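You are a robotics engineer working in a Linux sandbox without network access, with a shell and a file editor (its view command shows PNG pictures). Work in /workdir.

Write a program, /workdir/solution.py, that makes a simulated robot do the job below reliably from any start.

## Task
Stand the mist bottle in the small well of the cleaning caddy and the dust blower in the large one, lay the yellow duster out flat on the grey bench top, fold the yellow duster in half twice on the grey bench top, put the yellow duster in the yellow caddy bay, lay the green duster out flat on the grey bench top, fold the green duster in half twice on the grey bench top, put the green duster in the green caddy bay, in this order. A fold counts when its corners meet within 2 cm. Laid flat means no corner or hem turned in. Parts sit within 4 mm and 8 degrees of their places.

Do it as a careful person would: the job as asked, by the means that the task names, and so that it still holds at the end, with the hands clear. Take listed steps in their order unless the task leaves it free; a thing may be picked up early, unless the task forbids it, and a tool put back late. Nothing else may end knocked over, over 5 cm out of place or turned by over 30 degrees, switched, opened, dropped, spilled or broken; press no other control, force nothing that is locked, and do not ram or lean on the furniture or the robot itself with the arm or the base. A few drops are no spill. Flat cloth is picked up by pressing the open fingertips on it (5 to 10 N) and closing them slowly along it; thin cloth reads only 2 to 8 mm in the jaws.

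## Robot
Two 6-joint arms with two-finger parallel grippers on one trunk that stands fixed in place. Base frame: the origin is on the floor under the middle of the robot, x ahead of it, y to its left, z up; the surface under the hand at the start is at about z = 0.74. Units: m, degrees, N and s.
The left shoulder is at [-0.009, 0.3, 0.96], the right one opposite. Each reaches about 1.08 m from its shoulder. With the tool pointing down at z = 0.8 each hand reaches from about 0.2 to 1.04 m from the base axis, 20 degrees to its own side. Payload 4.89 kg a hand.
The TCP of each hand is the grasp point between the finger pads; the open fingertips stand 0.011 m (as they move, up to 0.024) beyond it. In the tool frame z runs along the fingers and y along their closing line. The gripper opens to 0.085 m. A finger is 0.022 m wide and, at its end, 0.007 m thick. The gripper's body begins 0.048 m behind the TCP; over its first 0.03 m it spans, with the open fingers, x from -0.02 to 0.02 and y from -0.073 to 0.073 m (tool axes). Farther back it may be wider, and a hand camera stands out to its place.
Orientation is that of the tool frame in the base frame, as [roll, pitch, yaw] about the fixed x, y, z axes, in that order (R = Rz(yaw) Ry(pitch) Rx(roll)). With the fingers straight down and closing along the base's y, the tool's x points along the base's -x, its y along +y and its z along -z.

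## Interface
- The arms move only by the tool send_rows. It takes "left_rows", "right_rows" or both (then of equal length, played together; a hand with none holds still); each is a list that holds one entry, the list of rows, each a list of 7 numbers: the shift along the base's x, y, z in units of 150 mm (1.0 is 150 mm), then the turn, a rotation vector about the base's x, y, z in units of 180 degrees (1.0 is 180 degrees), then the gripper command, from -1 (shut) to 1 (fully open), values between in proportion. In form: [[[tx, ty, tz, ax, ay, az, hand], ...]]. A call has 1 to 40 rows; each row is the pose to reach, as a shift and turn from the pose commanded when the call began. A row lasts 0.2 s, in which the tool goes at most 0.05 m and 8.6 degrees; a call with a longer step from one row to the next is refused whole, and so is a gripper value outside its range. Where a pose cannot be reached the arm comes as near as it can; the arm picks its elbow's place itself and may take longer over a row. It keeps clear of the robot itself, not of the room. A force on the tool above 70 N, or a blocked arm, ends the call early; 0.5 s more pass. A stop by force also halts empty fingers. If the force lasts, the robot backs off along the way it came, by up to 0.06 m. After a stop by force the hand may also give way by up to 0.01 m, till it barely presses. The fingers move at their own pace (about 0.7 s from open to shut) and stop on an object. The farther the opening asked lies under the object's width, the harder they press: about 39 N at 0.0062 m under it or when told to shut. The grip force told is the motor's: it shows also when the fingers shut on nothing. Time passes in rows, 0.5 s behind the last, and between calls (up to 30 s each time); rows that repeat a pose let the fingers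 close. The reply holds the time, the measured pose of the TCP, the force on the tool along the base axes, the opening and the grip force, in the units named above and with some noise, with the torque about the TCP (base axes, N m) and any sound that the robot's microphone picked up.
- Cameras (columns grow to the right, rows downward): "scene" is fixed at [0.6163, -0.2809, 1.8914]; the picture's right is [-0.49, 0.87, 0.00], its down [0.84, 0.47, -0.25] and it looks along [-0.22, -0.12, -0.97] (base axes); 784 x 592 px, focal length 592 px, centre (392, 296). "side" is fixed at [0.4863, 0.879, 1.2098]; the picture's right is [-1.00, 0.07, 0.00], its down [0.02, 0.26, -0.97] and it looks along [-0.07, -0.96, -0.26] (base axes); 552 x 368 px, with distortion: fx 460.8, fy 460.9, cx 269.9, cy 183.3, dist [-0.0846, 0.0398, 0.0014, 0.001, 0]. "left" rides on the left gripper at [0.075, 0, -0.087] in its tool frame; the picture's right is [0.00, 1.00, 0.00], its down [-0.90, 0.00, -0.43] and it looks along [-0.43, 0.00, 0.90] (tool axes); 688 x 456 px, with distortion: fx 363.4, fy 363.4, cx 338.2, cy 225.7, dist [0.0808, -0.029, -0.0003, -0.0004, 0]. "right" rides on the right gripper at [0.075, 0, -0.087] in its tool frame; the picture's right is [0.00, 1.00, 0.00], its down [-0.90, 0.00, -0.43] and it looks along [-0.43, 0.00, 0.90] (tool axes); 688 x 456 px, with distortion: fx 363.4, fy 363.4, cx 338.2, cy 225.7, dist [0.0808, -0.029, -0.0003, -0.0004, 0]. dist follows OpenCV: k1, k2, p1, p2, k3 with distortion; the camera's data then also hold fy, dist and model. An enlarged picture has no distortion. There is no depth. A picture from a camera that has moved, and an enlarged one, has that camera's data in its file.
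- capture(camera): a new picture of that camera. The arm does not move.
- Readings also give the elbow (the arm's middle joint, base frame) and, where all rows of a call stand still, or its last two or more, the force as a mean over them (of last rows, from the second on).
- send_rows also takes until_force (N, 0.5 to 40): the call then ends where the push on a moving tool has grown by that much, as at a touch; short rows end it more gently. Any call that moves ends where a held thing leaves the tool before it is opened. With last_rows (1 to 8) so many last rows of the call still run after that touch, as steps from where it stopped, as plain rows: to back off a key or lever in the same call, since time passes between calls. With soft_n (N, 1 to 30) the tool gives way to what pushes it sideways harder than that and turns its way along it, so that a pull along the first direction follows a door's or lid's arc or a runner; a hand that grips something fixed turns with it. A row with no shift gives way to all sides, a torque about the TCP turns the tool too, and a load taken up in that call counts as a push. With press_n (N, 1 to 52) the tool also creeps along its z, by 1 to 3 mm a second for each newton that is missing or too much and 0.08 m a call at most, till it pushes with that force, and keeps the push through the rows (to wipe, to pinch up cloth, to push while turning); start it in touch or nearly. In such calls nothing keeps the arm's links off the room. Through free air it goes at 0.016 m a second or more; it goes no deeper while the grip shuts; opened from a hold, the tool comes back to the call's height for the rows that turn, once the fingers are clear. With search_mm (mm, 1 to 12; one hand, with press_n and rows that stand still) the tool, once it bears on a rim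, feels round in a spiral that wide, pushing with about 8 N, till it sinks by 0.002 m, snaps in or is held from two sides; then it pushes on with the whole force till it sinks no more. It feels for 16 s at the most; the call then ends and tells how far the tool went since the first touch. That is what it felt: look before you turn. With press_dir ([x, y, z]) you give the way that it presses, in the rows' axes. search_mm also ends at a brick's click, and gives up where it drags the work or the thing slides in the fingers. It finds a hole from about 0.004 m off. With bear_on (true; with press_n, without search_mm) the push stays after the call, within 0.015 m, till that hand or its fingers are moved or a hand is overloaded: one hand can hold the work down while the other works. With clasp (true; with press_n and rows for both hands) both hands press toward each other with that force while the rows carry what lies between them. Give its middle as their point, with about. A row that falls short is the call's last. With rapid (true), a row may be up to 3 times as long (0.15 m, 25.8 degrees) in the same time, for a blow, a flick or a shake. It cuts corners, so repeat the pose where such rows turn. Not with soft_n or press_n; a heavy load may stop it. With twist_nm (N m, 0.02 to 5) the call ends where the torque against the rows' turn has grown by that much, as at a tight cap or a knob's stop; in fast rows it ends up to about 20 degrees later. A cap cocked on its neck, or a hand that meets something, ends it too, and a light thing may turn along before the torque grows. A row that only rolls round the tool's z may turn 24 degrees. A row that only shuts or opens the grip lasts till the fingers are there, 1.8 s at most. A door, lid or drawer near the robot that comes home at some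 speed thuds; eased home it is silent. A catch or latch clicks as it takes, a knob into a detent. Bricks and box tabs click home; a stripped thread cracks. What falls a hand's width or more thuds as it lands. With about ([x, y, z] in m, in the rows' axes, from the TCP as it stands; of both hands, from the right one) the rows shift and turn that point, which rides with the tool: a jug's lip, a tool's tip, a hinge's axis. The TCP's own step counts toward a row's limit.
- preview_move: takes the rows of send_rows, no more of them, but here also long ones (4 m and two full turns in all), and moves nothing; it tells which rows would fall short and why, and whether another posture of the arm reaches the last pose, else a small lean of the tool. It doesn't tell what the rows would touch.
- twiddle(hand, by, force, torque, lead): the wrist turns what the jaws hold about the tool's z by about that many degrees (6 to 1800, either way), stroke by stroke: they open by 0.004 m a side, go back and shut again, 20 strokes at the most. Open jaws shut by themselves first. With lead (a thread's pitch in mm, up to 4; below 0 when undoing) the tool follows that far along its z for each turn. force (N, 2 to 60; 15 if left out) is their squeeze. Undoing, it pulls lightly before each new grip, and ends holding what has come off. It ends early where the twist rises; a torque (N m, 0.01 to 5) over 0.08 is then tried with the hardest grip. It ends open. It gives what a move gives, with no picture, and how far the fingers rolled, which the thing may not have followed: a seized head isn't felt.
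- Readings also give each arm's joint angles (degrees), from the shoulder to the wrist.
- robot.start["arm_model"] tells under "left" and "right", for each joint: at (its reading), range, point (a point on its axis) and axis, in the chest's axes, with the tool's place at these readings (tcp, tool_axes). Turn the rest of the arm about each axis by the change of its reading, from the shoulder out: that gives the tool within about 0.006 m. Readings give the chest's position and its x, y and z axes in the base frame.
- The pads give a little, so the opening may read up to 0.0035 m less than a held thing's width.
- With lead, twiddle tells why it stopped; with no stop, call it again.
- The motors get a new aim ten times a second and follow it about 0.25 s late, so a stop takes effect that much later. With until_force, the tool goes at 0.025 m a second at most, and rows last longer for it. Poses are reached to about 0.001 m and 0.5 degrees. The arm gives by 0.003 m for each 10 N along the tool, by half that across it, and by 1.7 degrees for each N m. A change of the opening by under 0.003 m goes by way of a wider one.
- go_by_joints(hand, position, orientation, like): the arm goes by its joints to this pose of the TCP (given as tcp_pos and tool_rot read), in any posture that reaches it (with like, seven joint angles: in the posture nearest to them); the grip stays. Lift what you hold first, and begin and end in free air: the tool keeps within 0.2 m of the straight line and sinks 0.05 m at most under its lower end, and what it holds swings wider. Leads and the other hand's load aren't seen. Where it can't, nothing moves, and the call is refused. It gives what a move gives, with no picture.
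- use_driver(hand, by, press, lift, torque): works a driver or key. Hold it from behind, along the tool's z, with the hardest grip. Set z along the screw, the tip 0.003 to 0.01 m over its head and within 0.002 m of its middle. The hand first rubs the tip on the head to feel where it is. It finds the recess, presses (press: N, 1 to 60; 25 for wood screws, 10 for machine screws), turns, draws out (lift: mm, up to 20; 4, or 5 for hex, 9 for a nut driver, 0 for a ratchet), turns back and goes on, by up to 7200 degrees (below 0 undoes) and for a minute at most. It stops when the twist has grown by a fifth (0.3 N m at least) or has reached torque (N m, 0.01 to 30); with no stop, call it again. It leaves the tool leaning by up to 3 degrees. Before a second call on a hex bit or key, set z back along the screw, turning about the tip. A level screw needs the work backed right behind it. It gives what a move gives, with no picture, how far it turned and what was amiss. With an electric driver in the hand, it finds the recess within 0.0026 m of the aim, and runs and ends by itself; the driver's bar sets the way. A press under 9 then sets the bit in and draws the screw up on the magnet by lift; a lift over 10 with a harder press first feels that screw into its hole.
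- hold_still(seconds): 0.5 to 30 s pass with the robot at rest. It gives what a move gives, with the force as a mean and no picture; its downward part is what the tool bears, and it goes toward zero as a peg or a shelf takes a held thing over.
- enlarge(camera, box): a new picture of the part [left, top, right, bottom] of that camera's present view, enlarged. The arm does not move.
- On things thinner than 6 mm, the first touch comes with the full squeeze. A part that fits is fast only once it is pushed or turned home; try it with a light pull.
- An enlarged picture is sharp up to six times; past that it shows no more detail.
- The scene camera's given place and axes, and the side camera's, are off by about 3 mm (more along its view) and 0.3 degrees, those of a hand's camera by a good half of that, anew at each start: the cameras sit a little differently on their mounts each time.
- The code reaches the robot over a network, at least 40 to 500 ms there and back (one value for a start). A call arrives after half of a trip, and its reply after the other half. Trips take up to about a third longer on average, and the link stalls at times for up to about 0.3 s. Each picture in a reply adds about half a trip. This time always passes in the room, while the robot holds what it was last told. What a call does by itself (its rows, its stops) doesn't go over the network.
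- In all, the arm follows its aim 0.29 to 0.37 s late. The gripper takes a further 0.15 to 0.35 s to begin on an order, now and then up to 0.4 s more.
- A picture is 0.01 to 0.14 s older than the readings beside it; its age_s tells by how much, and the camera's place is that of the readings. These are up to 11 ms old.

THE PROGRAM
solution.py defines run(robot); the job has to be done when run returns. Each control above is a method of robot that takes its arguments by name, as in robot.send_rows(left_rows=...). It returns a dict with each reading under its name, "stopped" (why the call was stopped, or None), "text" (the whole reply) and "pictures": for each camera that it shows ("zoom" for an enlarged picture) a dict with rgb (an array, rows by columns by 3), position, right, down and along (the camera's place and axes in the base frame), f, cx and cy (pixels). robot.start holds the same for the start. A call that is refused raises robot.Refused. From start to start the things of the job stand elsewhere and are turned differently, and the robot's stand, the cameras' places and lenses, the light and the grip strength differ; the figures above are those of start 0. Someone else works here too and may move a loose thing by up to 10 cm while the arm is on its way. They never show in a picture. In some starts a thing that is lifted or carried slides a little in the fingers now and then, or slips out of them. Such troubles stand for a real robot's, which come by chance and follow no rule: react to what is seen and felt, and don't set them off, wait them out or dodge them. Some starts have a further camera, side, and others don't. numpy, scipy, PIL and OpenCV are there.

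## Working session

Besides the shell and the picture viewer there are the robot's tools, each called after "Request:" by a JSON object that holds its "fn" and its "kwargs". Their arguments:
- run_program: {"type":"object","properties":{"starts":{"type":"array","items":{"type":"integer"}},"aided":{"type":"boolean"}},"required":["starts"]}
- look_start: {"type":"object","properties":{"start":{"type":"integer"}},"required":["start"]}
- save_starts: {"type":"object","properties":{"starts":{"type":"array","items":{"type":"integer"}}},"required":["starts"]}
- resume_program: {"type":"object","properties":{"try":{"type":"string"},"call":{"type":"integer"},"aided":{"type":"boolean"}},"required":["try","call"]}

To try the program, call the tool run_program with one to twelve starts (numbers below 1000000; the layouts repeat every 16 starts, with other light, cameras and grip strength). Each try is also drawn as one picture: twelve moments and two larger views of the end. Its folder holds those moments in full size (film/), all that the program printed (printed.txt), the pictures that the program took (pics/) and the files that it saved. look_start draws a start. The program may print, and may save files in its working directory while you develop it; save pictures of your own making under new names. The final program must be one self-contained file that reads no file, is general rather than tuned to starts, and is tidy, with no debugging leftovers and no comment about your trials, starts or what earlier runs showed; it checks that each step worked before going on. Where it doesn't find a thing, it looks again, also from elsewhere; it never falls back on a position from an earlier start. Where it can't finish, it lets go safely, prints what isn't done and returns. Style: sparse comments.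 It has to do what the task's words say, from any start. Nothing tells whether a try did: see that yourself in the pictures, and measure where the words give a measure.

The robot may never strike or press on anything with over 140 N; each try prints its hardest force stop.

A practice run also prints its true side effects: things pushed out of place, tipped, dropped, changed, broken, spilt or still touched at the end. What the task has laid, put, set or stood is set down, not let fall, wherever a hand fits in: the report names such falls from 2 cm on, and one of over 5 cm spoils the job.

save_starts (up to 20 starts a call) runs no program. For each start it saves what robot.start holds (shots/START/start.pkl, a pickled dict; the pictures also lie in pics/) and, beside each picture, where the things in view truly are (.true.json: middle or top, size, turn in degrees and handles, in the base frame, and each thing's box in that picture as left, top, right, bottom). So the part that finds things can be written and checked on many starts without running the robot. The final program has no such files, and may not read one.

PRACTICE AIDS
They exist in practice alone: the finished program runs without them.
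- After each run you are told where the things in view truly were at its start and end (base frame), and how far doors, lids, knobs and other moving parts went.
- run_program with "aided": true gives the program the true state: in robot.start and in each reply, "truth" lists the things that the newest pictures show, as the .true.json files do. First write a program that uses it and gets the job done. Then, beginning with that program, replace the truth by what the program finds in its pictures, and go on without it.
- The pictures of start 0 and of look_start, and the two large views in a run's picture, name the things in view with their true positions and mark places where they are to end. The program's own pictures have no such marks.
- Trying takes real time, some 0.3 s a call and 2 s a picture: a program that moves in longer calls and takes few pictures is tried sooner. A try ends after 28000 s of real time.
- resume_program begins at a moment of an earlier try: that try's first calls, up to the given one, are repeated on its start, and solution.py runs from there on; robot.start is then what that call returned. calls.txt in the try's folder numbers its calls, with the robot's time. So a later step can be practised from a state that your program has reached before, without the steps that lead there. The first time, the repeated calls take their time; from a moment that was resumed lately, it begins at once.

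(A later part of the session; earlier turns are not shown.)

```bash
cd /workdir; sed -n 1,340p dev/cloth.py
```

```text
from dbg import *  #D
import itertools, functools  #D
from collections import namedtuple  #D
SIZE = 0.29
KEEN = 53
SKEW = way(-71)
P = dict(opening=0.05, foot=0.016, two=False, tilt1=40, tilt2=0)  #D

Spot = namedtuple('Spot', 'middle inner cost shift slant', defaults=(0.0, 1, np.zeros(3)))
Stance = namedtuple('Stance', 'cost middle inner shift yaw lean R balls')


class Mishap(Exception):
    pass


def degrees(R):
    return float(np.degrees(np.arccos(np.clip((np.trace(R) - 1) / 2, -1, 1))))


def ramp(x, zero, one):
    return np.clip((x - zero) / (one - zero), 0, 1)


def quadrilateral(xy):
    """The four outermost points, anticlockwise from the far left."""
    hull = cv2.convexHull(xy[:, :2].astype(np.float32))[:, 0].astype(float)
    pick = [int(np.argmax(hull @ way(45 + 90 * k)[:2])) for k in range(4)]
    for k in list(range(4)) * 3:
        d = hull[pick[(k + 1) % 4]] - hull[pick[k - 1]]
        pick[k] = int(np.argmax(hull @ vec(d[1], -d[0])))
    return np.c_[hull[pick], np.zeros(4)]


def squared(xy):
    """Where the lines along the four sides of an outline meet, anticlockwise from the far left."""
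    quad, lines = quadrilateral(xy), []
    for a, b in zip(quad, np.roll(quad, -1, 0)):
        u = unit(b - a)
        s, off = (xy - a) @ u / max(norm(b - a), 1e-6), (xy - a) @ cross(UP, u)
        side = xy[(np.abs(s - 0.5) < 0.38) & (np.abs(off) < 0.035), :2].astype(np.float32)
        if len(side) < 10:
            return quad
        dx, dy, x, y = cv2.fitLine(side, cv2.DIST_L1, 0, 1e-5, 1e-3).ravel()
        lines.append(cross(vec(x, y, 1), vec(x + dx, y + dy, 1)))
    meet = np.array([cross(lines[k - 1], lines[k]) for k in range(4)])
    meet = meet * XY / np.where(np.abs(meet[:, 2:]) > 1e-6, meet[:, 2:], 1e-6)
    return np.where(np.linalg.norm(meet - quad, axis=1, keepdims=True) < 0.05, meet, quad)


class Duster(Outline):
    def __init__(self, relief):
        super().__init__(relief)
        self.share = cv2.contourArea(self.xy[:, :2].astype(np.float32)) / SIZE ** 2
        self.middle = (self.xy.min(0) + self.xy.max(0)) / 2
        inner = cv2.erode(relief.mask.astype(np.uint8), disc(5)) > 0
        self.top = float(np.percentile(relief.height[inner], 99.5)) if inner.any() else 0.0
        self.corners = {int(i): self.corner(i) for i in self.peaks(35)}
        self.quad = squared(self.xy)
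        self.sides = np.linalg.norm(np.roll(self.quad, -1, 0) - self.quad, axis=1)
        self.tips = np.array([self.xy[np.argmin(np.linalg.norm(self.xy - p, axis=1))] for p in self.quad])
        self.blunt = np.linalg.norm(self.tips - self.quad, axis=1)
        self.keen = np.array([self.keenness[np.linalg.norm(self.xy - p, axis=1) < 0.025].max() for p in self.tips])
        quad = self.quad[:, :2].astype(np.float32)
        self.wavy = max(abs(cv2.pointPolygonTest(quad, tuple(map(float, p[:2])), True)) for p in self.xy)
        spokes = [turn(UP, -90 * k) @ (p - self.quad.mean(0)) for k, p in enumerate(self.quad)]
        self.square = self.quad.mean(0) + [turn(UP, 90 * k) @ unit(sum(spokes)) * SIZE / 2 ** 0.5 for k in range(4)]

    def slack(self, i, j):
        """How much nearer two corners lie than those of a flat duster."""
        return norm(self.square[i] - self.square[j]) - norm(self.tips[i] - self.tips[j])

    def flat(self, leeway):
        return (self.share > 0.955 - 0.025 * leeway and self.sides.min() > SIZE - 0.011 - 0.01 * leeway and self.top < 0.018
                and self.wavy < 0.009 + 0.01 * leeway ** 2 and self.blunt.max() < 0.012 + 0.016 * leeway ** 2
                and ((self.keen > KEEN) | (self.blunt < 0.003 + 0.006 * leeway + 0.02 * leeway ** 4)).all())

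    def hems(self, i):
        runs = [self.xy[self.part(i + 3 * s, 14, s)] for s in (1, -1)]
        return runs, [unit(p[-4:].mean(0) - p[:4].mean(0)) for p in runs]

    def corner(self, i):
        """How much a point of the rim looks like a corner of the cloth: square, thin, with straight hems."""
        runs, ways = self.hems(i)
        angle = np.degrees(np.arccos(np.clip(ways[0] @ ways[1], -1, 1)))
        wobble = max(np.abs((p - p.mean(0)) @ cross(UP, w)).max() for p, w in zip(runs, ways))
        thin = sorted(np.percentile(self.thick[self.part(i, 22, s)], 20) for s in (1, -1))
        return float(ramp(abs(angle - 86), 48, 12) * (0.7 + 0.3 * ramp(wobble, 0.005, 0.002))
                     * (0.2 + 0.45 * ramp(thin[0], 0.012, 0.006) + 0.35 * ramp(thin[1], 0.016, 0.006)))

    def apart(self, i, j):
        return min((i - j) % self.n, (j - i) % self.n) * self.STEP

    def holds(self):
        """Points of the rim worth taking hold of: its corners, and where a hem runs out of sight."""
        found = dict(self.corners)
        thin = ndimage.minimum_filter1d(self.thick < 0.007, 21, mode='wrap')
        for i in np.flatnonzero(thin & ~(np.roll(thin, 1) & np.roll(thin, -1))):
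            if all(self.apart(i, j) > 0.05 for j in found):
                found[int(i)] = 0.0
        return found

    def pairs(self, widest):
        """(promise, i, j) for holding up the rim from point i to point j; best are two neighbouring corners."""
        holds, found = self.holds(), []
        for i, j in itertools.permutations(holds, 2):
            part, d = self.part(i, (j - i) % self.n), norm(self.xy[i] - self.xy[j])
            if not 0.09 < d < widest or len(part) > self.n / 2:
                continue
            between = max([q for k, q in holds.items() if k in part[15:-15]], default=0)
            hem = np.mean(ramp(self.thick[part], 0.011, 0.006)) * ramp(d / len(part) / self.STEP, 0.75, 0.93)
            wide = (min(d, SIZE) - 4 * max(0, d - SIZE - 0.008)) / SIZE
            beyond = max(0, cv2.contourArea(self.xy[part, :2].astype(np.float32), True)) / SIZE ** 2
            sure = 0.7 * holds[i] * holds[j] + 0.2 * (holds[i] + holds[j]) - 0.4 * between - 1.5 * beyond
            found.append((sure + wide * (0.7 + 0.6 * hem), i, j))
        return sorted(found, reverse=True)

    def spots(self, i, opening):
        """Ways to pinch the rim at point i."""
        _, ways = self.hems(i)
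        d = unit(cross(UP, ways[0] - ways[1]))
        sharp = float(ramp(ways[0] @ ways[1], -0.9, -0.3))
        found = []
        for angle, deeper in itertools.product((0, -40, 40), (0, 0.018, 0.036) if self.share < 0.7 else (0,)):
            u = turn(UP, angle) @ d
            middle = self.xy[i] + d * (P['foot'] - 0.007 * (1 - sharp) + deeper) + u * opening / 2
            under = np.array([[middle + u * s + cross(UP, u) * t for s in np.linspace(-0.55, 0.65, 30) * opening]
                              for t in (-0.006, 0.006)])
            off = 1 - self.relief.covers(under).mean()
            hem = ramp(self.relief.seen(self.relief.lines, self.relief.behind(under)).max(1).min(), 0.025, 0.05)
            found.append(Spot(middle, u, abs(angle) / 100 + 2 * off + 20 * max(0, self.relief.at(under).max() - 0.007)
                              + 20 * deeper + 1.2 * hem * (1 - self.corners.get(i, 0))))
        return sorted(found, key=lambda spot: spot.cost)[:4]

    def run(self, a, b):
        """Points from a to b and the length of cloth up to each."""
        line = np.linspace(a, b, 100)
        line[:, 2] = ndimage.gaussian_filter1d(self.relief.at(line), 1.5)
        return line * XY, np.r_[0, np.cumsum(np.linalg.norm(np.diff(line, axis=0), axis=1))]

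    def facing(self, d):
        """The side whose outside looks most nearly along d."""
        return int(np.argmax([cross(unit(self.quad[(k + 1) % 4] - self.quad[k]), UP) @ d for k in range(4)]))

    def halfway(self, k, inset):
        """The middle of side k by length of cloth, this far inside the rim."""
        a, b = self.quad[k % 4], self.quad[(k + 1) % 4]
        along = unit(b - a)
        inward = cross(UP, along)
        line, s = self.run(a + along * 0.004 + inward * 0.02, b - along * 0.004 + inward * 0.02)
        p = line[np.searchsorted(s, s[-1] / 2)] - inward * 0.02
        rim = self.xy[np.abs((self.xy - p) @ along) < 0.012]
        rim = rim[np.linalg.norm(rim - p, axis=1) < 0.05]
        return p + inward * (inset + (np.median((rim - p) @ inward) if len(rim) else 0))


class Hands:
    """Moves that keep clear of the room, and the pinches that work cloth."""

    def __init__(self, arms, room):
        self.a, self.room = arms, room

    def clearance(self, ways, start=None):
        start = start or {h: self.a.pose(h) for h in SIDE}
        poses = self.a.rows({h: ways.get(h, []) for h in SIDE}, 0.25, start)
        least = 1.0
        for row in zip(*(poses[h] for h in SIDE)):
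            balls = [body(h, p, R, (g + 1) * 0.0425) for h, (p, R, g) in zip(SIDE, row)]
            gaps = gap(*balls) - 0.008, self.room.gap(np.vstack(balls)), *(0.82 - stretch(h, p, R)[0] for h, (p, R, _) in zip(SIDE, row))
            if min(gaps) < least: self.why = gaps, row[0][0], row[1][0]  #D
            least = min(least, *gaps)
        return least

    def route(self, goals):
        """The clearance and the waypoints of a way to each hand's goals: up first, then round the other arm."""
        best = None
        for aside, height in ((0, 0.84), (0.1, 0.86), (0, 0.95), (0.2, 0.95)):
            ways = {}
            for h, points in goals.items():
                (p, R, _), (q, S, g) = self.a.pose(h), points[0]
                p, step = at(p, max(p[2], height)), vec(0, aside * SIDE[h], 0)
                q = at(q, max(q[2], height)) + step
                roll, half = stretch(h, q, S)[1] - stretch(h, p, R)[1], (p + step + q) / 2
                ways[h] = [(p, reaching(h, p, R, 0.812)) if p[2] > self.a.pos(h)[2] + 0.005 else (),
                           (p + step, reaching(h, p + step, R, 0.812)) if aside and p[2] < 0.99 else (),
                           (half, reaching(h, half, R @ turn(UP, -SIDE[h] * roll / 2), 0.812), g) if abs(roll) > 140 else (),
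                           (q, reaching(h, q, S, 0.812), g), *(points if norm(q - points[0][0]) > 0.001 else [(), *points[1:]])]
            clear = self.clearance(ways)
            if not best or clear > best[0] + 0.002:
                best = clear, ways
            if clear > 0:
                break
        return best

    def travel(self, goals, **options):
        clear, ways = self.route(goals)
        if clear < 0: self.clearance(ways); log('TIGHT', self.why)  #D
        stopped = self.a.move(ways, **options)
        short = max(norm(self.a.pos(h) - points[-1][0]) for h, points in goals.items())
        if stopped or short > 0.012:
            raise Mishap(stopped or 'out of reach')

    def stances(self, hand, spots, opening, z=FELT):
        """The ways for a hand to stand on any of these spots with both fingertips, cheapest first."""
        found = []
        for p, d, cost, shift, slant in spots:
            for yaw, lean in itertools.product((heading(d) - 90, heading(d) + 90), range(-40, 41, 8)):
                R = down(yaw, lean)
                t, end = touching(p, R, opening, z), touching(p + d * shift * opening / 2, R, 0, z)
                (span, roll), (last, _) = stretch(hand, t + UP * 0.03, R), stretch(hand, end, R)
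                if max(span, last) > 0.808 or not -150 < roll < 160 or R[:, 2] @ slant < slant @ slant:
                    continue
                balls = np.vstack([body(hand, t, R, opening), gripper(end, R)])
                if self.room.gap(balls) > 0.002:
                    found.append(Stance(cost + abs(lean) / 60 + abs(wrap(yaw)) / 200, p, d, shift, yaw, lean, R, balls))
        return sorted(found, key=lambda s: s.cost)

    def plans(self, spots, opening, z=FELT):
        """(cost, stance of each hand) for one or two lists of spots, cheapest first."""
        found = []
        for hands in itertools.permutations(SIDE, len(spots)):
            for both in itertools.product(*[self.stances(h, s, opening, z) for h, s in zip(hands, spots)]):
                found.append((sum(s.cost for s in both), dict(zip(hands, both))))
        return (p for p in sorted(found, key=lambda p: p[0]) if len(spots) == 1 or gap(*[s.balls for s in p[1].values()]) > 0.012)

    def rest(self, hand):
        return [(vec(0.62, 0.34 * SIDE[hand], 1.0), down(), 1.0)]

    def above(self, plan, opening, z=FELT):
        goals = {h: self.rest(h) for h in SIDE}
        for h, s in plan.items():
            t = touching(s.middle, s.R, opening, z)
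            goals[h] = [(t + UP * 0.04, reaching(h, t + UP * 0.04, s.R, 0.812), jaw(opening)), (t - s.R[:, 2] * 0.005, s.R)]
        return goals

    def press(self, hands, force, **options):
        for _ in range(3):
            self.a.play({h: [self.a.pose(h)] * 3 for h in hands}, press_n=force, **options)
            if min(self.a.force(h)[2] for h in hands) > 0.4 * force:
                break

    def pinch(self, plan, opening, z=FELT, force=6, alone=True):
        """Pinch up a pleat; with shift the inner finger stays where it is."""
        a = self.a
        self.travel({h: goal for h, goal in self.above(plan, opening, z).items() if alone or h in plan})
        self.press(plan, force)
        for h in plan: log('pressed', state(a, h))  #D
        a.play({h: [(a.pos(h) + s.inner * s.shift * opening / 2 * f, a.rot(h), jaw(opening * (1 - f)))
                    for f in np.linspace(0, 1, 2 + int(opening / 0.006))[1:]] for h, s in plan.items()}, press_n=force)
        weak = [h for h in plan if a.now[h + '_finger_force'] < 22]
        if weak:
            a.play({h: [(a.pos(h), a.rot(h), g) for g in (jaw(max(0.0032, a.width(h) + 0.0005)), SHUT)] for h in weak})
        for h in plan: log('pinched', state(a, h))  #D
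        self.check(plan)

    def unpinch(self, inner, opening, more=0.0):
        """Press the pleat's foot on the bench and draw it out flat with the outer finger."""
        a = self.a
        self.press(inner, 4)
        for h in inner: log('landed', state(a, h))  #D
        a.play({h: [(a.pos(h) - d * (opening / 2 + more) * f - a.rot(h)[:, 2] * (tip(opening * f) - tip(0)), a.rot(h), jaw(opening * f))
                    for f in np.linspace(0, 1, 8)[1:]] for h, d in inner.items()}, press_n=4)
        for h in inner: log('unpinched', state(a, h))  #D

    def holding(self, hand):
        return self.a.grip[hand] == SHUT and self.a.width(hand) > 0.00025

    def check(self, hands, stopped=None):
        if stopped or not all(map(self.holding, hands)):
            raise Mishap(stopped or 'the cloth is not in the fingers')

    def carry(self, *steps, **options):
        self.check(steps[0], self.a.move({h: [s[h] for s in steps] for h in steps[0]}, **options))

    def tips(self, hand):
        return self.a.pos(hand) + self.a.rot(hand)[:, 2] * tip(0)

    @staticmethod
    def held(hand, q, R):
        """A pose like R that puts the shut fingertips at q."""
        for _ in range(2):
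            R = reaching(hand, q - R[:, 2] * tip(0), R, 0.808)
        return q - R[:, 2] * tip(0), R, SHUT

    def level(self, hand, q, yaw, lean):
        """A pose with both shut fingertips level on q, leaning as nearly as asked as the arm can."""
        for other in sorted(range(-36, 37, 4), key=lambda x: abs(x - lean)):
            R = down(yaw, other)
            if stretch(hand, touching(q, R, 0, q[2]), R)[0] < 0.803:
                return touching(q, R, 0, q[2]), R, SHUT
        return self.held(hand, q, down(yaw))


class Laundry(Hands):
    """The work on the dusters, done on the clear strip of bench between the caddy and the wall."""

    def __init__(self, arms, room, near, wall, mid):
        super().__init__(arms, room)
        self.near, self.wall, self.mid = near, wall, mid
        self.chance = np.random.default_rng(start_no())
        self.n = 0  #D

    def rest(self, hand):
        return [(vec(0.62, self.mid + 0.44 * SIDE[hand], 1.0), down(), 1.0)]

    def survey(self, colour, low, high, tallest=0.07):
        """The relief of a duster within a rectangle of the bench."""
        a, y = self.a, (low[1] + high[1]) / 2
        hand = 'right' if y < 0.03 else 'left'
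        for x in max(0.3, low[0] + 0.12) - np.arange(0, 0.15, 0.01):
            spots = [vec(x, y + s * 0.055 * SIDE[hand], 1.135) for s in (-1, 1)]
            R = reaching(hand, spots[0], down())
            if x < 0.27 or a.expect(hand, (spots[1], R)).project(vec(low[0], y, TOP))[1] > -5:
                break
        grid = Grid(low, high, 0.0008)
        corners = [vec(x, y + s * (high[1] - y), TOP) for x in (low[0], high[0]) for s in (-0.9, 0.9)]
        self.travel({hand: [(spots[1], R, 1.0)], OTHER[hand]: self.rest(OTHER[hand])}, hold=2)
        first = a.zoom(hand, corners)
        a.move({hand: [(spots[0], R)]}, hold=2)
        second = a.zoom(hand, corners)
        relief = Relief(first, second, grid, colour, tallest)
        self.n += 1; self.name = f'L{self.n:02d}'; self.last = relief  #D
        pickle.dump((first.data, second.data, grid, colour), open(self.name + '.pkl', 'wb')); save(self.name + '.png', draw(relief))  #D
        if relief.mask.sum() * grid.res ** 2 < 0.003:
            raise Mishap('the duster is out of sight')
        v = Duster(relief)
        log('look', self.name, hand, 'area', v.share, 'sides', v.sides, 'top', v.top, 'wavy', v.wavy, 'blunt', v.blunt, 'keen', v.keen.round(), 'corners', sorted(v.corners.values())[::-1][:5])  #D
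        return v

    def look(self, colour):
        return self.survey(colour, (self.near - 0.03, self.mid - 0.29), (self.wall + 0.02, self.mid + 0.29))

    def mark(self, v, text, plan=None):  #D
        marks = [('l', v.xy[k], v.xy[k] - v.inward[k] * 0.004, (0, 255, 0)) for k in range(0, v.n, 3) if v.thick[k] < 0.007]  #D
        marks += [('t', v.xy[i], f'{q:.1f}') for i, q in v.corners.items() if q > 0.1]  #D
        marks += [('l', s.middle - s.inner * 0.02, s.middle + s.inner * 0.02, (255, 0, 255) if h == 'left' else (0, 255, 255)) for h, s in (plan or {}).items()]  #D
        save(self.name + '.png', draw(v.relief, marks + [('T', v.relief.grid.high - vec(0.035, 0.02), text)]))  #D

    def fetch(self, colour, place, toward=None, opening=0.045):
        """Take a duster by an outlying part, away from the other one, and trail it on the strip."""
```

```bash
cd /workdir; sed -n 340,672p dev/cloth.py
```

```text
        """Take a duster by an outlying part, away from the other one, and trail it on the strip."""
        v = self.survey(colour, place[:2] - 0.17, place[:2] + 0.17, 0.09)
        grid = v.relief.grid
        other = coloured(v.relief.rgb, 'green' if colour == 'yellow' else 'yellow').astype(np.uint8)
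        apart = (ndimage.distance_transform_edt(cv2.morphologyEx(other, cv2.MORPH_OPEN, disc(4)) == 0) * grid.res
                 if other.sum() > 500 else np.ones(grid.shape))
        spots = []
        for i, depth in itertools.product(range(0, v.n, 8), (0.03, 0.05)):
            u = v.inward[i]
            p = v.xy[i] + u * depth
            off = 1 - v.relief.covers(p + np.outer(np.linspace(-0.6, 0.6, 9), u * opening)).mean()
            crowded = max(0, 0.08 - v.relief.seen(apart, v.relief.behind(p[None]))[0])
            out = norm(p - v.middle) if toward is None else 3 * (p - v.middle) @ toward
            spots.append(Spot(p, u, 3 * off + 25 * crowded - 8 * out + 0.2 * self.chance.random(), 0))
        hand = 'left' if place[1] > self.mid else 'right'
        for stance in self.stances(hand, sorted(spots, key=lambda s: s.cost)[:40], opening, TOP + 0.012):
            plan, z = {hand: stance}, TOP + max(0.012, v.relief.at(stance.middle[None])[0] - 0.02)
            if self.route(self.above(plan, opening, z))[0] > 0:
                self.mark(v, 'fetch', plan)  #D
                self.pinch(plan, opening, z, 7)
                self.carry({hand: self.held(hand, at(stance.middle, TOP + 0.47), stance.R)}, speed=0.15, hold=2)
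                log('lifted', state(self.a, hand))  #D
                return self.trail(hand, opening, -SIDE[hand], 0.47)
        raise Mishap('no hold within reach')

    def trail(self, hand, opening, s, height=0.32):
        """Hang what one hand holds and draw it out along the strip, toward the left or (s < 0) the right."""
        a = self.a
        R, here = a.rot(hand), self.tips(hand)
        x = self.near + 0.16
        top = vec(x, self.mid - 0.27 * s, TOP + max(0.37, height - 0.04))
        half = SIDE[hand] * (stretch(hand, a.pos(hand), R)[1] - stretch(hand, a.pos(hand), down())[1]) / 2
        apex = here + (top - here) * vec(1, 1, 0) * min(0.4, 0.1 / norm((top - here)[:2]))
        log('trail', hand, s)  #D
        self.carry(*[{hand: self.held(hand, q, S)} for q, S in (
            (at(here, max(here[2], TOP + 0.07)), R), (at(apex, TOP + height), down(half)), (top, down()),
            (vec(x, self.mid + 0.07 * s, TOP + 0.05), down()), (vec(x, self.mid + 0.18 * s, FELT + 0.004), down()))])
        if abs(a.rot(hand)[2, 1]) < 0.04:
            self.unpinch({hand: vec(0, -s, 0)}, opening)
        else:
            a.move({hand: [(None, None, jaw(opening))]})

    def abreast(self, plan, centre, d, spin, rest=0):
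        """Poses that hold the pinches d apart across the bench, once turned by spin less rest."""
        return {h: self.held(h, centre + way(90 - rest) * SIDE[h] * d / 2, turn(UP, spin - rest) @ s.R) for h, s in plan.items()}

    def lifting(self, plan, opening):
        """The turn, the distance between the pinches and the steps that hang the cloth between both hands."""
        left, right = (at(plan[h].middle + plan[h].inner * opening / 2, FELT) for h in SIDE)
        spin, d, centre = wrap(90 - heading(left - right)), norm(left - right), (left + right) / 2
        top = vec(self.near + 0.1, self.mid, TOP + 0.33)
        steps = [self.abreast(plan, centre + UP * 0.04, d, spin, spin)]
        steps += [self.abreast(plan, centre + (top - centre) * vec(f, f, min(1, 1.5 * f)), d, spin, spin * (1 - f))
                  for f in (0.25, 0.5, 0.75, 1)]
        return spin, top, steps

    def choose(self, v, opening, widest):
        """The best two-handed hold that the arms can take and lift: (plan, whether it is laid away from the robot)."""
        best = None
        options = [(promise + 0.12 * self.chance.random(), i, j) for promise, i, j in v.pairs(widest)]
        for promise, i, j in sorted(options, reverse=True)[:6]:
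            if best and promise < best[0]:
                break
            out, tried = cross(unit(v.xy[j] - v.xy[i]), UP), 0
            for cost, plan in self.plans([v.spots(i, opening), v.spots(j, opening)], opening):
                spin = wrap(90 - heading(plan['left'].middle - plan['right'].middle))
                if abs(spin) > 115 or not all(-150 < 20 + SIDE[h] * (wrap(s.yaw) + spin) < 160 for h, s in plan.items()):
                    continue
                away = (turn(UP, spin) @ out)[0] > 0
                worth = promise - 0.15 * cost - abs(spin) / 1500
                tried += 1
                if tried > 12:
                    break
                if best and worth < best[0]:
                    continue
                steps = self.lifting(plan, opening)[2]
                if (self.clearance({h: [s[h] for s in steps] for h in SIDE}, steps[0]) > 0
                        and self.route(self.above(plan, opening))[0] > 0):
                    best = worth, plan, away
            log('option', promise, v.xy[i][:2], v.xy[j][:2], tried, best and best[0])  #D
        return best and best[1:]

    def spread(self, plan, away, opening, flip):
        """Hang what both hands hold, draw it taut, swing it out and lay it down with the held side leading."""
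        a = self.a
        spin, top, steps = self.lifting(plan, opening)
        self.carry(*steps, speed=0.2)
        if (a.force('right') - a.force('left'))[1] < 4:
            a.move({h: [pose] for h, pose in self.abreast(plan, top, 0.38, spin).items()}, speed=0.025, until_force=2.5)
        d, pull = norm(self.tips('left') - self.tips('right')), (a.force('right') - a.force('left'))[1] / 2
        log('taut', d, 'pull', pull, 'spin', spin, 'away', away, a.width('left'), a.width('right'))  #D
        self.check(SIDE)
        d -= 0.003 + max(pull, 0) * 0.001
        inner = {h: turn(UP, spin) @ s.inner for h, s in plan.items()}
        foot = 0.022 + opening * max(abs(u[0]) for u in inner.values())
        if away != flip:
            ahead, start, back, end = 1, self.near + 0.23, self.near - 0.01, self.wall - 0.025 - foot
        else:
            ahead, start, back, end = -1, self.near + 0.05, self.wall - 0.06, self.near + 0.012 + foot
        while self.room.gap(np.vstack([body(h, p, R) for h, (p, R, _) in self.abreast(plan, vec(back, self.mid, TOP + 0.28), d, spin).items()])) < 0.01 and back > self.near:
            back -= 0.005
        steps = [self.abreast(plan, vec(x, self.mid, TOP + z), d, spin)
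                 for x, z in ((start, 0.31), (back, 0.285), (end - 0.03 * ahead, 0.04), (end + 0.008 * ahead, 0.03), (end, 0.012))]
        level = {h: self.level(h, vec(end, self.mid + SIDE[h] * (d / 2 - 0.006), FELT + 0.003), s.yaw + spin, s.lean) for h, s in plan.items()}
        opened = {h: (p - inner[h] * (opening / 2 + 0.006), R, jaw(opening)) for h, (p, R, _) in level.items()}
        neat = (not flip and max(abs(R[2, 1]) for _, R, _ in level.values()) < 0.04
                and self.clearance({h: [level[h], opened[h]] for h in SIDE}, steps[-2]) > 0)
        self.carry(steps[0], speed=0.15)
        self.carry(*steps[1:4], speed=0.55, rapid=True)
        self.carry(level if neat else steps[4], speed=0.08)
        log('laid', neat, state(a, 'left'), state(a, 'right'))  #D
        if neat:
            self.unpinch(inner, opening, 0.006)
        else:
            a.move({h: [(None, None, jaw(0.025))] for h in SIDE})
        return d

    def shake_out(self, v, widest, flip, opening=0.05):
        """Spread the cloth from two holds no wider apart than given, or else trail it from one; tell the width."""
        choice = self.choose(v, opening, widest)
        if choice:
            self.mark(v, 'spread', choice[0])  #D
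            self.pinch(choice[0], opening)
            return self.spread(*choice, opening, flip)
        holds = v.holds()
        for i in sorted(holds, key=lambda i: -holds[i] - 3 * norm(v.xy[i] - v.middle) - 0.3 * self.chance.random()):
            for _, plan in itertools.islice(self.plans([v.spots(i, opening)], opening), 6):
                (hand, stance), = plan.items()
                if self.route(self.above(plan, opening))[0] > 0:
                    self.mark(v, 'trail', plan)  #D
                    self.pinch(plan, opening)
                    self.trail(hand, opening, -np.sign(stance.R[:, 1] @ stance.inner))
                    return 0.0
        raise Mishap('no hold within reach')

    def stroke(self, v, places, slides, force):
        """Press shut fingertips on one or two places and slide them, or hold fast with no slide; tell whether the arms could."""
        a = self.a
        spots = [[Spot(p, way(heading(u) + x), 0.1 * (x != 0)) for x in (0, 45, -45, 90)] for p, u in zip(places, slides)]
        for _, plan in itertools.islice(self.plans(spots, 0.0), 20):
            above = self.above(plan, 0.0)
            slide = {h: slides[int(norm(s.middle - places[0]) > 1e-6)] for h, s in plan.items()}
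            start = {h: (*above[h][-1][:2], SHUT) for h in SIDE}
            if self.clearance({h: [(start[h][0] + slide[h] - UP * 0.005,)] for h in plan}, start) > 0 and self.route(above)[0] > 0:
                self.mark(v, 'stroke', plan)  #D
                self.travel(above)
                moving = [h for h in plan if slide[h].any()]
                for h in set(plan) - set(moving):
                    self.press([h], 3 * force, press_dir=[0, 0, -1], bear_on=True)
                self.press(moving, force, press_dir=[0, 0, -1])
                a.move({h: [(a.pos(h) + slide[h],)] for h in moving}, speed=0.025, press_n=force, press_dir=[0, 0, -1])
                log('drawn' if len(moving) == 2 else 'brush' if len(plan) == 2 else 'bare', slides, *[state(a, h) for h in plan])  #D
                a.move({h: [(a.pos(h) + UP * 0.025,)] for h in plan})
                return True
        log('cannot draw')  #D
        return False

    def draw_out(self, v, pair):
        """Slide two corners to where those of a flat duster would lie."""
        ends = np.array([v.tips[k] + unit(v.square.mean(0) - v.square[k]) * (0.016 if v.keen[k] > KEEN else 0.035) for k in pair])
        apart = unit(ends[1] - ends[0])
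        slides = v.square[pair,] - v.tips[pair,]
        slides += np.outer((-0.5, 0.5), apart) * (v.slack(*pair) + 0.006) - np.outer(slides @ apart, apart)
        x = (v.tips[pair,] + slides)[:, 0]
        slides[:, 0] += max(0, self.near + 0.02 - x.min()) - max(0, x.max() - self.wall + 0.03)
        return self.stroke(v, ends, slides, 4)

    def smooth(self, v):
        for first in sorted(itertools.combinations(range(4), 2), key=lambda pair: -v.slack(*pair))[:3]:
            if self.draw_out(v, first):
                rest = tuple(k for k in range(4) if k not in first)
                if v.slack(*rest) > 0.012:
                    self.draw_out(v, rest)
                return True
        return False

    def brush(self, v, k, angles):
        """Hold the duster's middle and brush outward over corner k, which opens it if it is turned up."""
        depth, out = np.clip(v.blunt[k], 0.008, 0.04), unit(v.square[k] - v.square.mean(0))
        for angle in angles:
            u = turn(UP, angle * np.sign(out[0] * out[1])) @ out
            start = v.tips[k] - out * depth - u * 0.018
            if self.stroke(v, [start, start - u * 0.15], [u * (2 * depth + 0.032), 0 * u], 5):
                return True
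        return False

    def flatten(self, colour, tries=60):
        strokes, brushed, rounds, idle, best, width = 0, 0, 0, 0, 0.0, 0.0
        for _ in range(tries):
            try:
                v = self.look(colour)
                if v.flat(np.clip(rounds / 16 - 0.2, 0, 1)):
                    return v
                flip = False
                if v.share > 0.8 and v.sides.min() > SIZE - 0.075:
                    strokes, rounds, k = strokes + 1, rounds + 1, int(np.argmin(v.keen - 1000 * v.blunt * (v.keen < KEEN)))
                    if v.keen[k] < KEEN and (strokes > 1 or v.share > 0.94):
                        brushed += 1
                        flip = brushed > 2
                        if not flip and self.brush(v, k, (0, 20, 35) if brushed == 1 else (35, -20, 0)):
                            continue
                    if not flip and strokes <= (3 if v.wavy > 0.022 else 6) and self.smooth(v):
                        continue
                diagonal = width > 0.25 and v.share < 0.6
                idle = 0 if v.share > best + 0.05 else idle + (not diagonal or idle == 0)
                strokes, brushed, best = 0, 0, max(best, v.share)
                stuck = idle > (1 if v.share < 0.6 else 3) and v.share < 0.8
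                widest = 0.8 * np.ptp(v.xy[:, 1]) if diagonal else 0.315 if v.share > 0.38 else 1.0
                if flip: log('FLIP')  #D
                width = self.shake_out(v, 0 if stuck else widest, flip)
                if flip or not width:
                    best, idle = 0.0, 0
            except Mishap as e:
                log('MISHAP', e, state(self.a, 'left'), state(self.a, 'right'))  #D
                self.let_go()
                if 'sight' in str(e): break  #D
            if time.time() - T0 > P.get('limit', 1e9): break  #D

    def let_go(self):
        """Set down on the strip whatever cloth the hands still hold."""
        a = self.a
        raised = [h for h in SIDE if self.holding(h) and self.tips(h)[2] > TOP + 0.06]
        if len(raised) == 1:
            a.move(self.route({OTHER[raised[0]]: self.rest(OTHER[raised[0]])})[1])
            try:
                return self.trail(raised[0], 0.04, SIDE[raised[0]])
            except Mishap:
                pass
        a.move({h: [self.held(h, at(self.tips(h), min(self.tips(h)[2], TOP + 0.03)), a.rot(h)) if self.holding(h) else (),
                    (None, None, max(a.grip[h], jaw(0.03)))] for h in SIDE})

    def laying(self, plan, spin, spine, ahead, length, tilt, drag, z=TOP):
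        """The steps that lift a pinched fold, turn it by spin, and lay it down with its spine leading."""
        middle = sum(s.middle for s in plan.values()) / len(plan)
        hung = at(spine - ahead * (length + 0.02 + drag), z + length + 0.03)
        steps = [(at(middle, hung[2]), 0, 0), ((at(middle, hung[2]) + hung) / 2, 0.5, 0), (hung, 1, 0),
                 (at(spine - ahead * (length + 0.01 + 0.4 * drag), z + length - 0.005 - drag / 8), 1, 0.2),
                 (at(spine - ahead * 0.025, z + 0.03), 1, 0.8), (at(spine, z + 0.012), 1, 1)]
        return [{h: self.held(h, p + turn(UP, spin * f) @ (s.middle - middle), turn(cross(UP, ahead), tilt * g) @ turn(UP, spin * f) @ s.R)
                 for h, s in plan.items()} for p, f, g in steps]

    def lay(self, plan, course):
        """Lift what is pinched, draw its ridge taut, lay it down and slip the fingers off it."""
        a = self.a
        self.carry(course(plan)[0], speed=0.1)
        if len(plan) == 2:
            apart = unit((self.tips('left') - self.tips('right')) * XY)
            before = norm(self.tips('left') - self.tips('right'))  #D
            a.move({h: [(a.pos(h) + apart * SIDE[h] * 0.012,)] for h in plan}, speed=0.008, until_force=1.5)
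            log('tauten', norm(self.tips('left') - self.tips('right')) - before, (a.force('right') - a.force('left')) @ apart / 2)  #D
        steps = course({h: s._replace(middle=self.tips(h) * XY) for h, s in plan.items()})
        for h in plan: log('hung', state(a, h))  #D
        P.get('peek', lambda: 0)()  #D
        self.carry(*steps[1:3], speed=0.12, hold=2)
        self.carry(*steps[3:], speed=0.1)
        for h in plan: log('laid', state(a, h))  #D
        a.move({h: [(a.pos(h) + UP * 0.012 * abs(a.rot(h)[2, 1]), None, jaw(0.028))] for h in plan}, speed=0.1)
        a.move({h: [(a.pos(h) - a.rot(h)[:, 2] * 0.04 + UP * 0.01,)] for h in plan}, speed=0.1)

    def folding(self, spots, across, spine, ahead, tilt, drag, opening):
        """How to pinch both ends of a line over the cloth and lay it down as the spine, what lay across now underneath."""
        spin, options = wrap(heading(ahead) - heading(across)), []
        for (cost, plan), part in itertools.product(itertools.islice(self.plans([[s] for s in spots], opening), 40), (1, 0.6, 0.2)):
            course = functools.partial(self.laying, spin=spin, spine=spine, ahead=ahead, length=SIZE / 2 - opening / 2, tilt=tilt * part, drag=drag)
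            steps = course(plan)
            bent = max(degrees(step[h][1] @ (turn(UP, spin * f) @ s.R).T) for step, f in zip(steps, (0, 0.5, 1)) for h, s in plan.items())
            if all(-160 < stretch(h, *step[h][:2])[1] < 168 for step in steps for h in plan):
                options.append((cost + bent / 15 - part, plan, course, steps))
        for _, plan, course, steps in sorted(options, key=lambda option: option[0]):
            if self.clearance({h: [s[h] for s in steps] for h in plan}, steps[0]) > 0 and self.route(self.above(plan, opening))[0] > 0:
                log('tilt', course.keywords['tilt'], _, {h: (s.yaw, s.lean) for h, s in plan.items()}, [round(degrees(s[h][1] @ plan[h].R.T)) for h in plan for s in steps[2::3]])  #D
                return plan, course
        raise Mishap('the fold is out of reach')

    def first_fold(self, v, proud, opening=0.04):
        """Fold the duster into a slanting strip, which both arms can reach, with the lower hem a little proud."""
        k = v.facing(way(0))
        ends = [v.halfway(k + j, 0.014) for j in (1, 3)]
        across = unit(cross(ends[0] - ends[1], UP))
        plan, course = self.folding([Spot(p - across * proud / 2, across, 0, 0) for p in ends], across,
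                                    vec(self.near + 0.165, self.mid, 0) + SKEW * 0.07, SKEW, 20, 0.07, opening)
        self.mark(v, 'fold', plan)  #D
        self.pinch(plan, opening, force=9)
        self.lay(plan, course)

    def bare(self, v):
        """Push the upper hem back a little at the strip's middle, so that fingertips find the lower one."""
        k = v.facing(-SKEW)
        return self.stroke(v, [v.halfway(k, 0.016)], [cross(UP, unit(v.quad[(k + 1) % 4] - v.quad[k])) * 0.011], 3)

    def second_fold(self, v, anyway, opening=0.04):
        """Fold the strip, if the pinch at its open side takes both layers; tell whether it was folded."""
        k = v.facing(SKEW)
        spine, edge = v.halfway(k, 0.0), v.halfway(k + 2, 0.0)
        u = unit(spine - edge)
        across = cross(u, UP)
        spots = [Spot(spine - u * 0.009, across, 0, 0, -u * 0.13), Spot(edge + u * 0.013, across, 0, 0, u * 0.33)]
        plan, course = self.folding(spots, across, vec(self.near + 0.04, self.mid, 0), way(180), P['tilt2'], 0.07, opening)
        self.mark(v, 'fold', plan)  #D
        hand = min(plan, key=lambda h: norm(plan[h].middle - edge))
        self.pinch({hand: plan[hand]}, opening, force=9)
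        log('CATCH', self.a.width(hand))  #D
        if self.a.width(hand) < 0.003 and not anyway:
            self.unpinch({hand: 0 * u}, opening)
            return False
        self.pinch({OTHER[hand]: plan[OTHER[hand]]}, opening, force=9, alone=False)
        self.lay(plan, course)
        return True

    def stow(self, v, bay, opening=0.065):
        k = v.facing(way(180))
        inner = cross(UP, unit(v.quad[(k + 1) % 4] - v.quad[k]))
        _, plan = next(self.plans([[Spot(v.halfway(k, 0.02), inner)]], opening, FELT + 0.006))
        self.mark(v, 'stow', plan); log('stance', {h: (s.yaw, s.lean) for h, s in plan.items()})  #D
        self.pinch(plan, opening, FELT + 0.006, force=9)
        plan, ahead = {h: s._replace(middle=self.tips(h) * XY) for h, s in plan.items()}, way(180)
        self.lay(plan, functools.partial(self.laying, spin=-heading(inner), spine=bay + ahead * 0.05, ahead=ahead, length=0.11, tilt=0, drag=0, z=TOP + 0.01))


def setup(robot):  #D
    import glob  #D
    T = {}  #D
    for f in glob.glob(f'/workdir/shots/{start_no() % 16}/pics/*.true.json'):  #D
        for t in json.load(open(f))['things']: T[t['name']] = t  #D
    for t in robot.start.get('truth', []): T[t['name']] = t  #D
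    cx, cy, _ = T['grey bench top']['top']; tub = T['cloth tub']  #D
    room = Room(walls=[block((cx + 0.89, 0), (1, 3), 0, 3)], tub=frame(tub['centre'], tub['size'][:2], tub['yaw'], 0.79, 0.015),  #D
                basket=[block((cx - 0.138, cy + 0.559), (0.45, 0.29), 0, 0.815), block((cx - 0.138, cy + 0.559), (0.38, 0.22), 0, 0.845)],  #D
                caddy=[b for x in (-1, 1) for b in frame((cx - 0.16 + x * 0.0965, cy + 0.035), (0.195, 0.195), 0, 0.766, 0.004)])  #D
    for n in ('mist bottle', 'dust blower'):  #D
        if n in T and T[n]['centre'][2] > 0.78: room[n] = [block(T[n]['centre'], (0, 0), 0, 0.865, 0.03)]  #D
    w = Laundry(Arms(robot), room, cx + 0.035, cx + 0.39, min(0.0, cy + 0.23))  #D
    return w, T  #D
```

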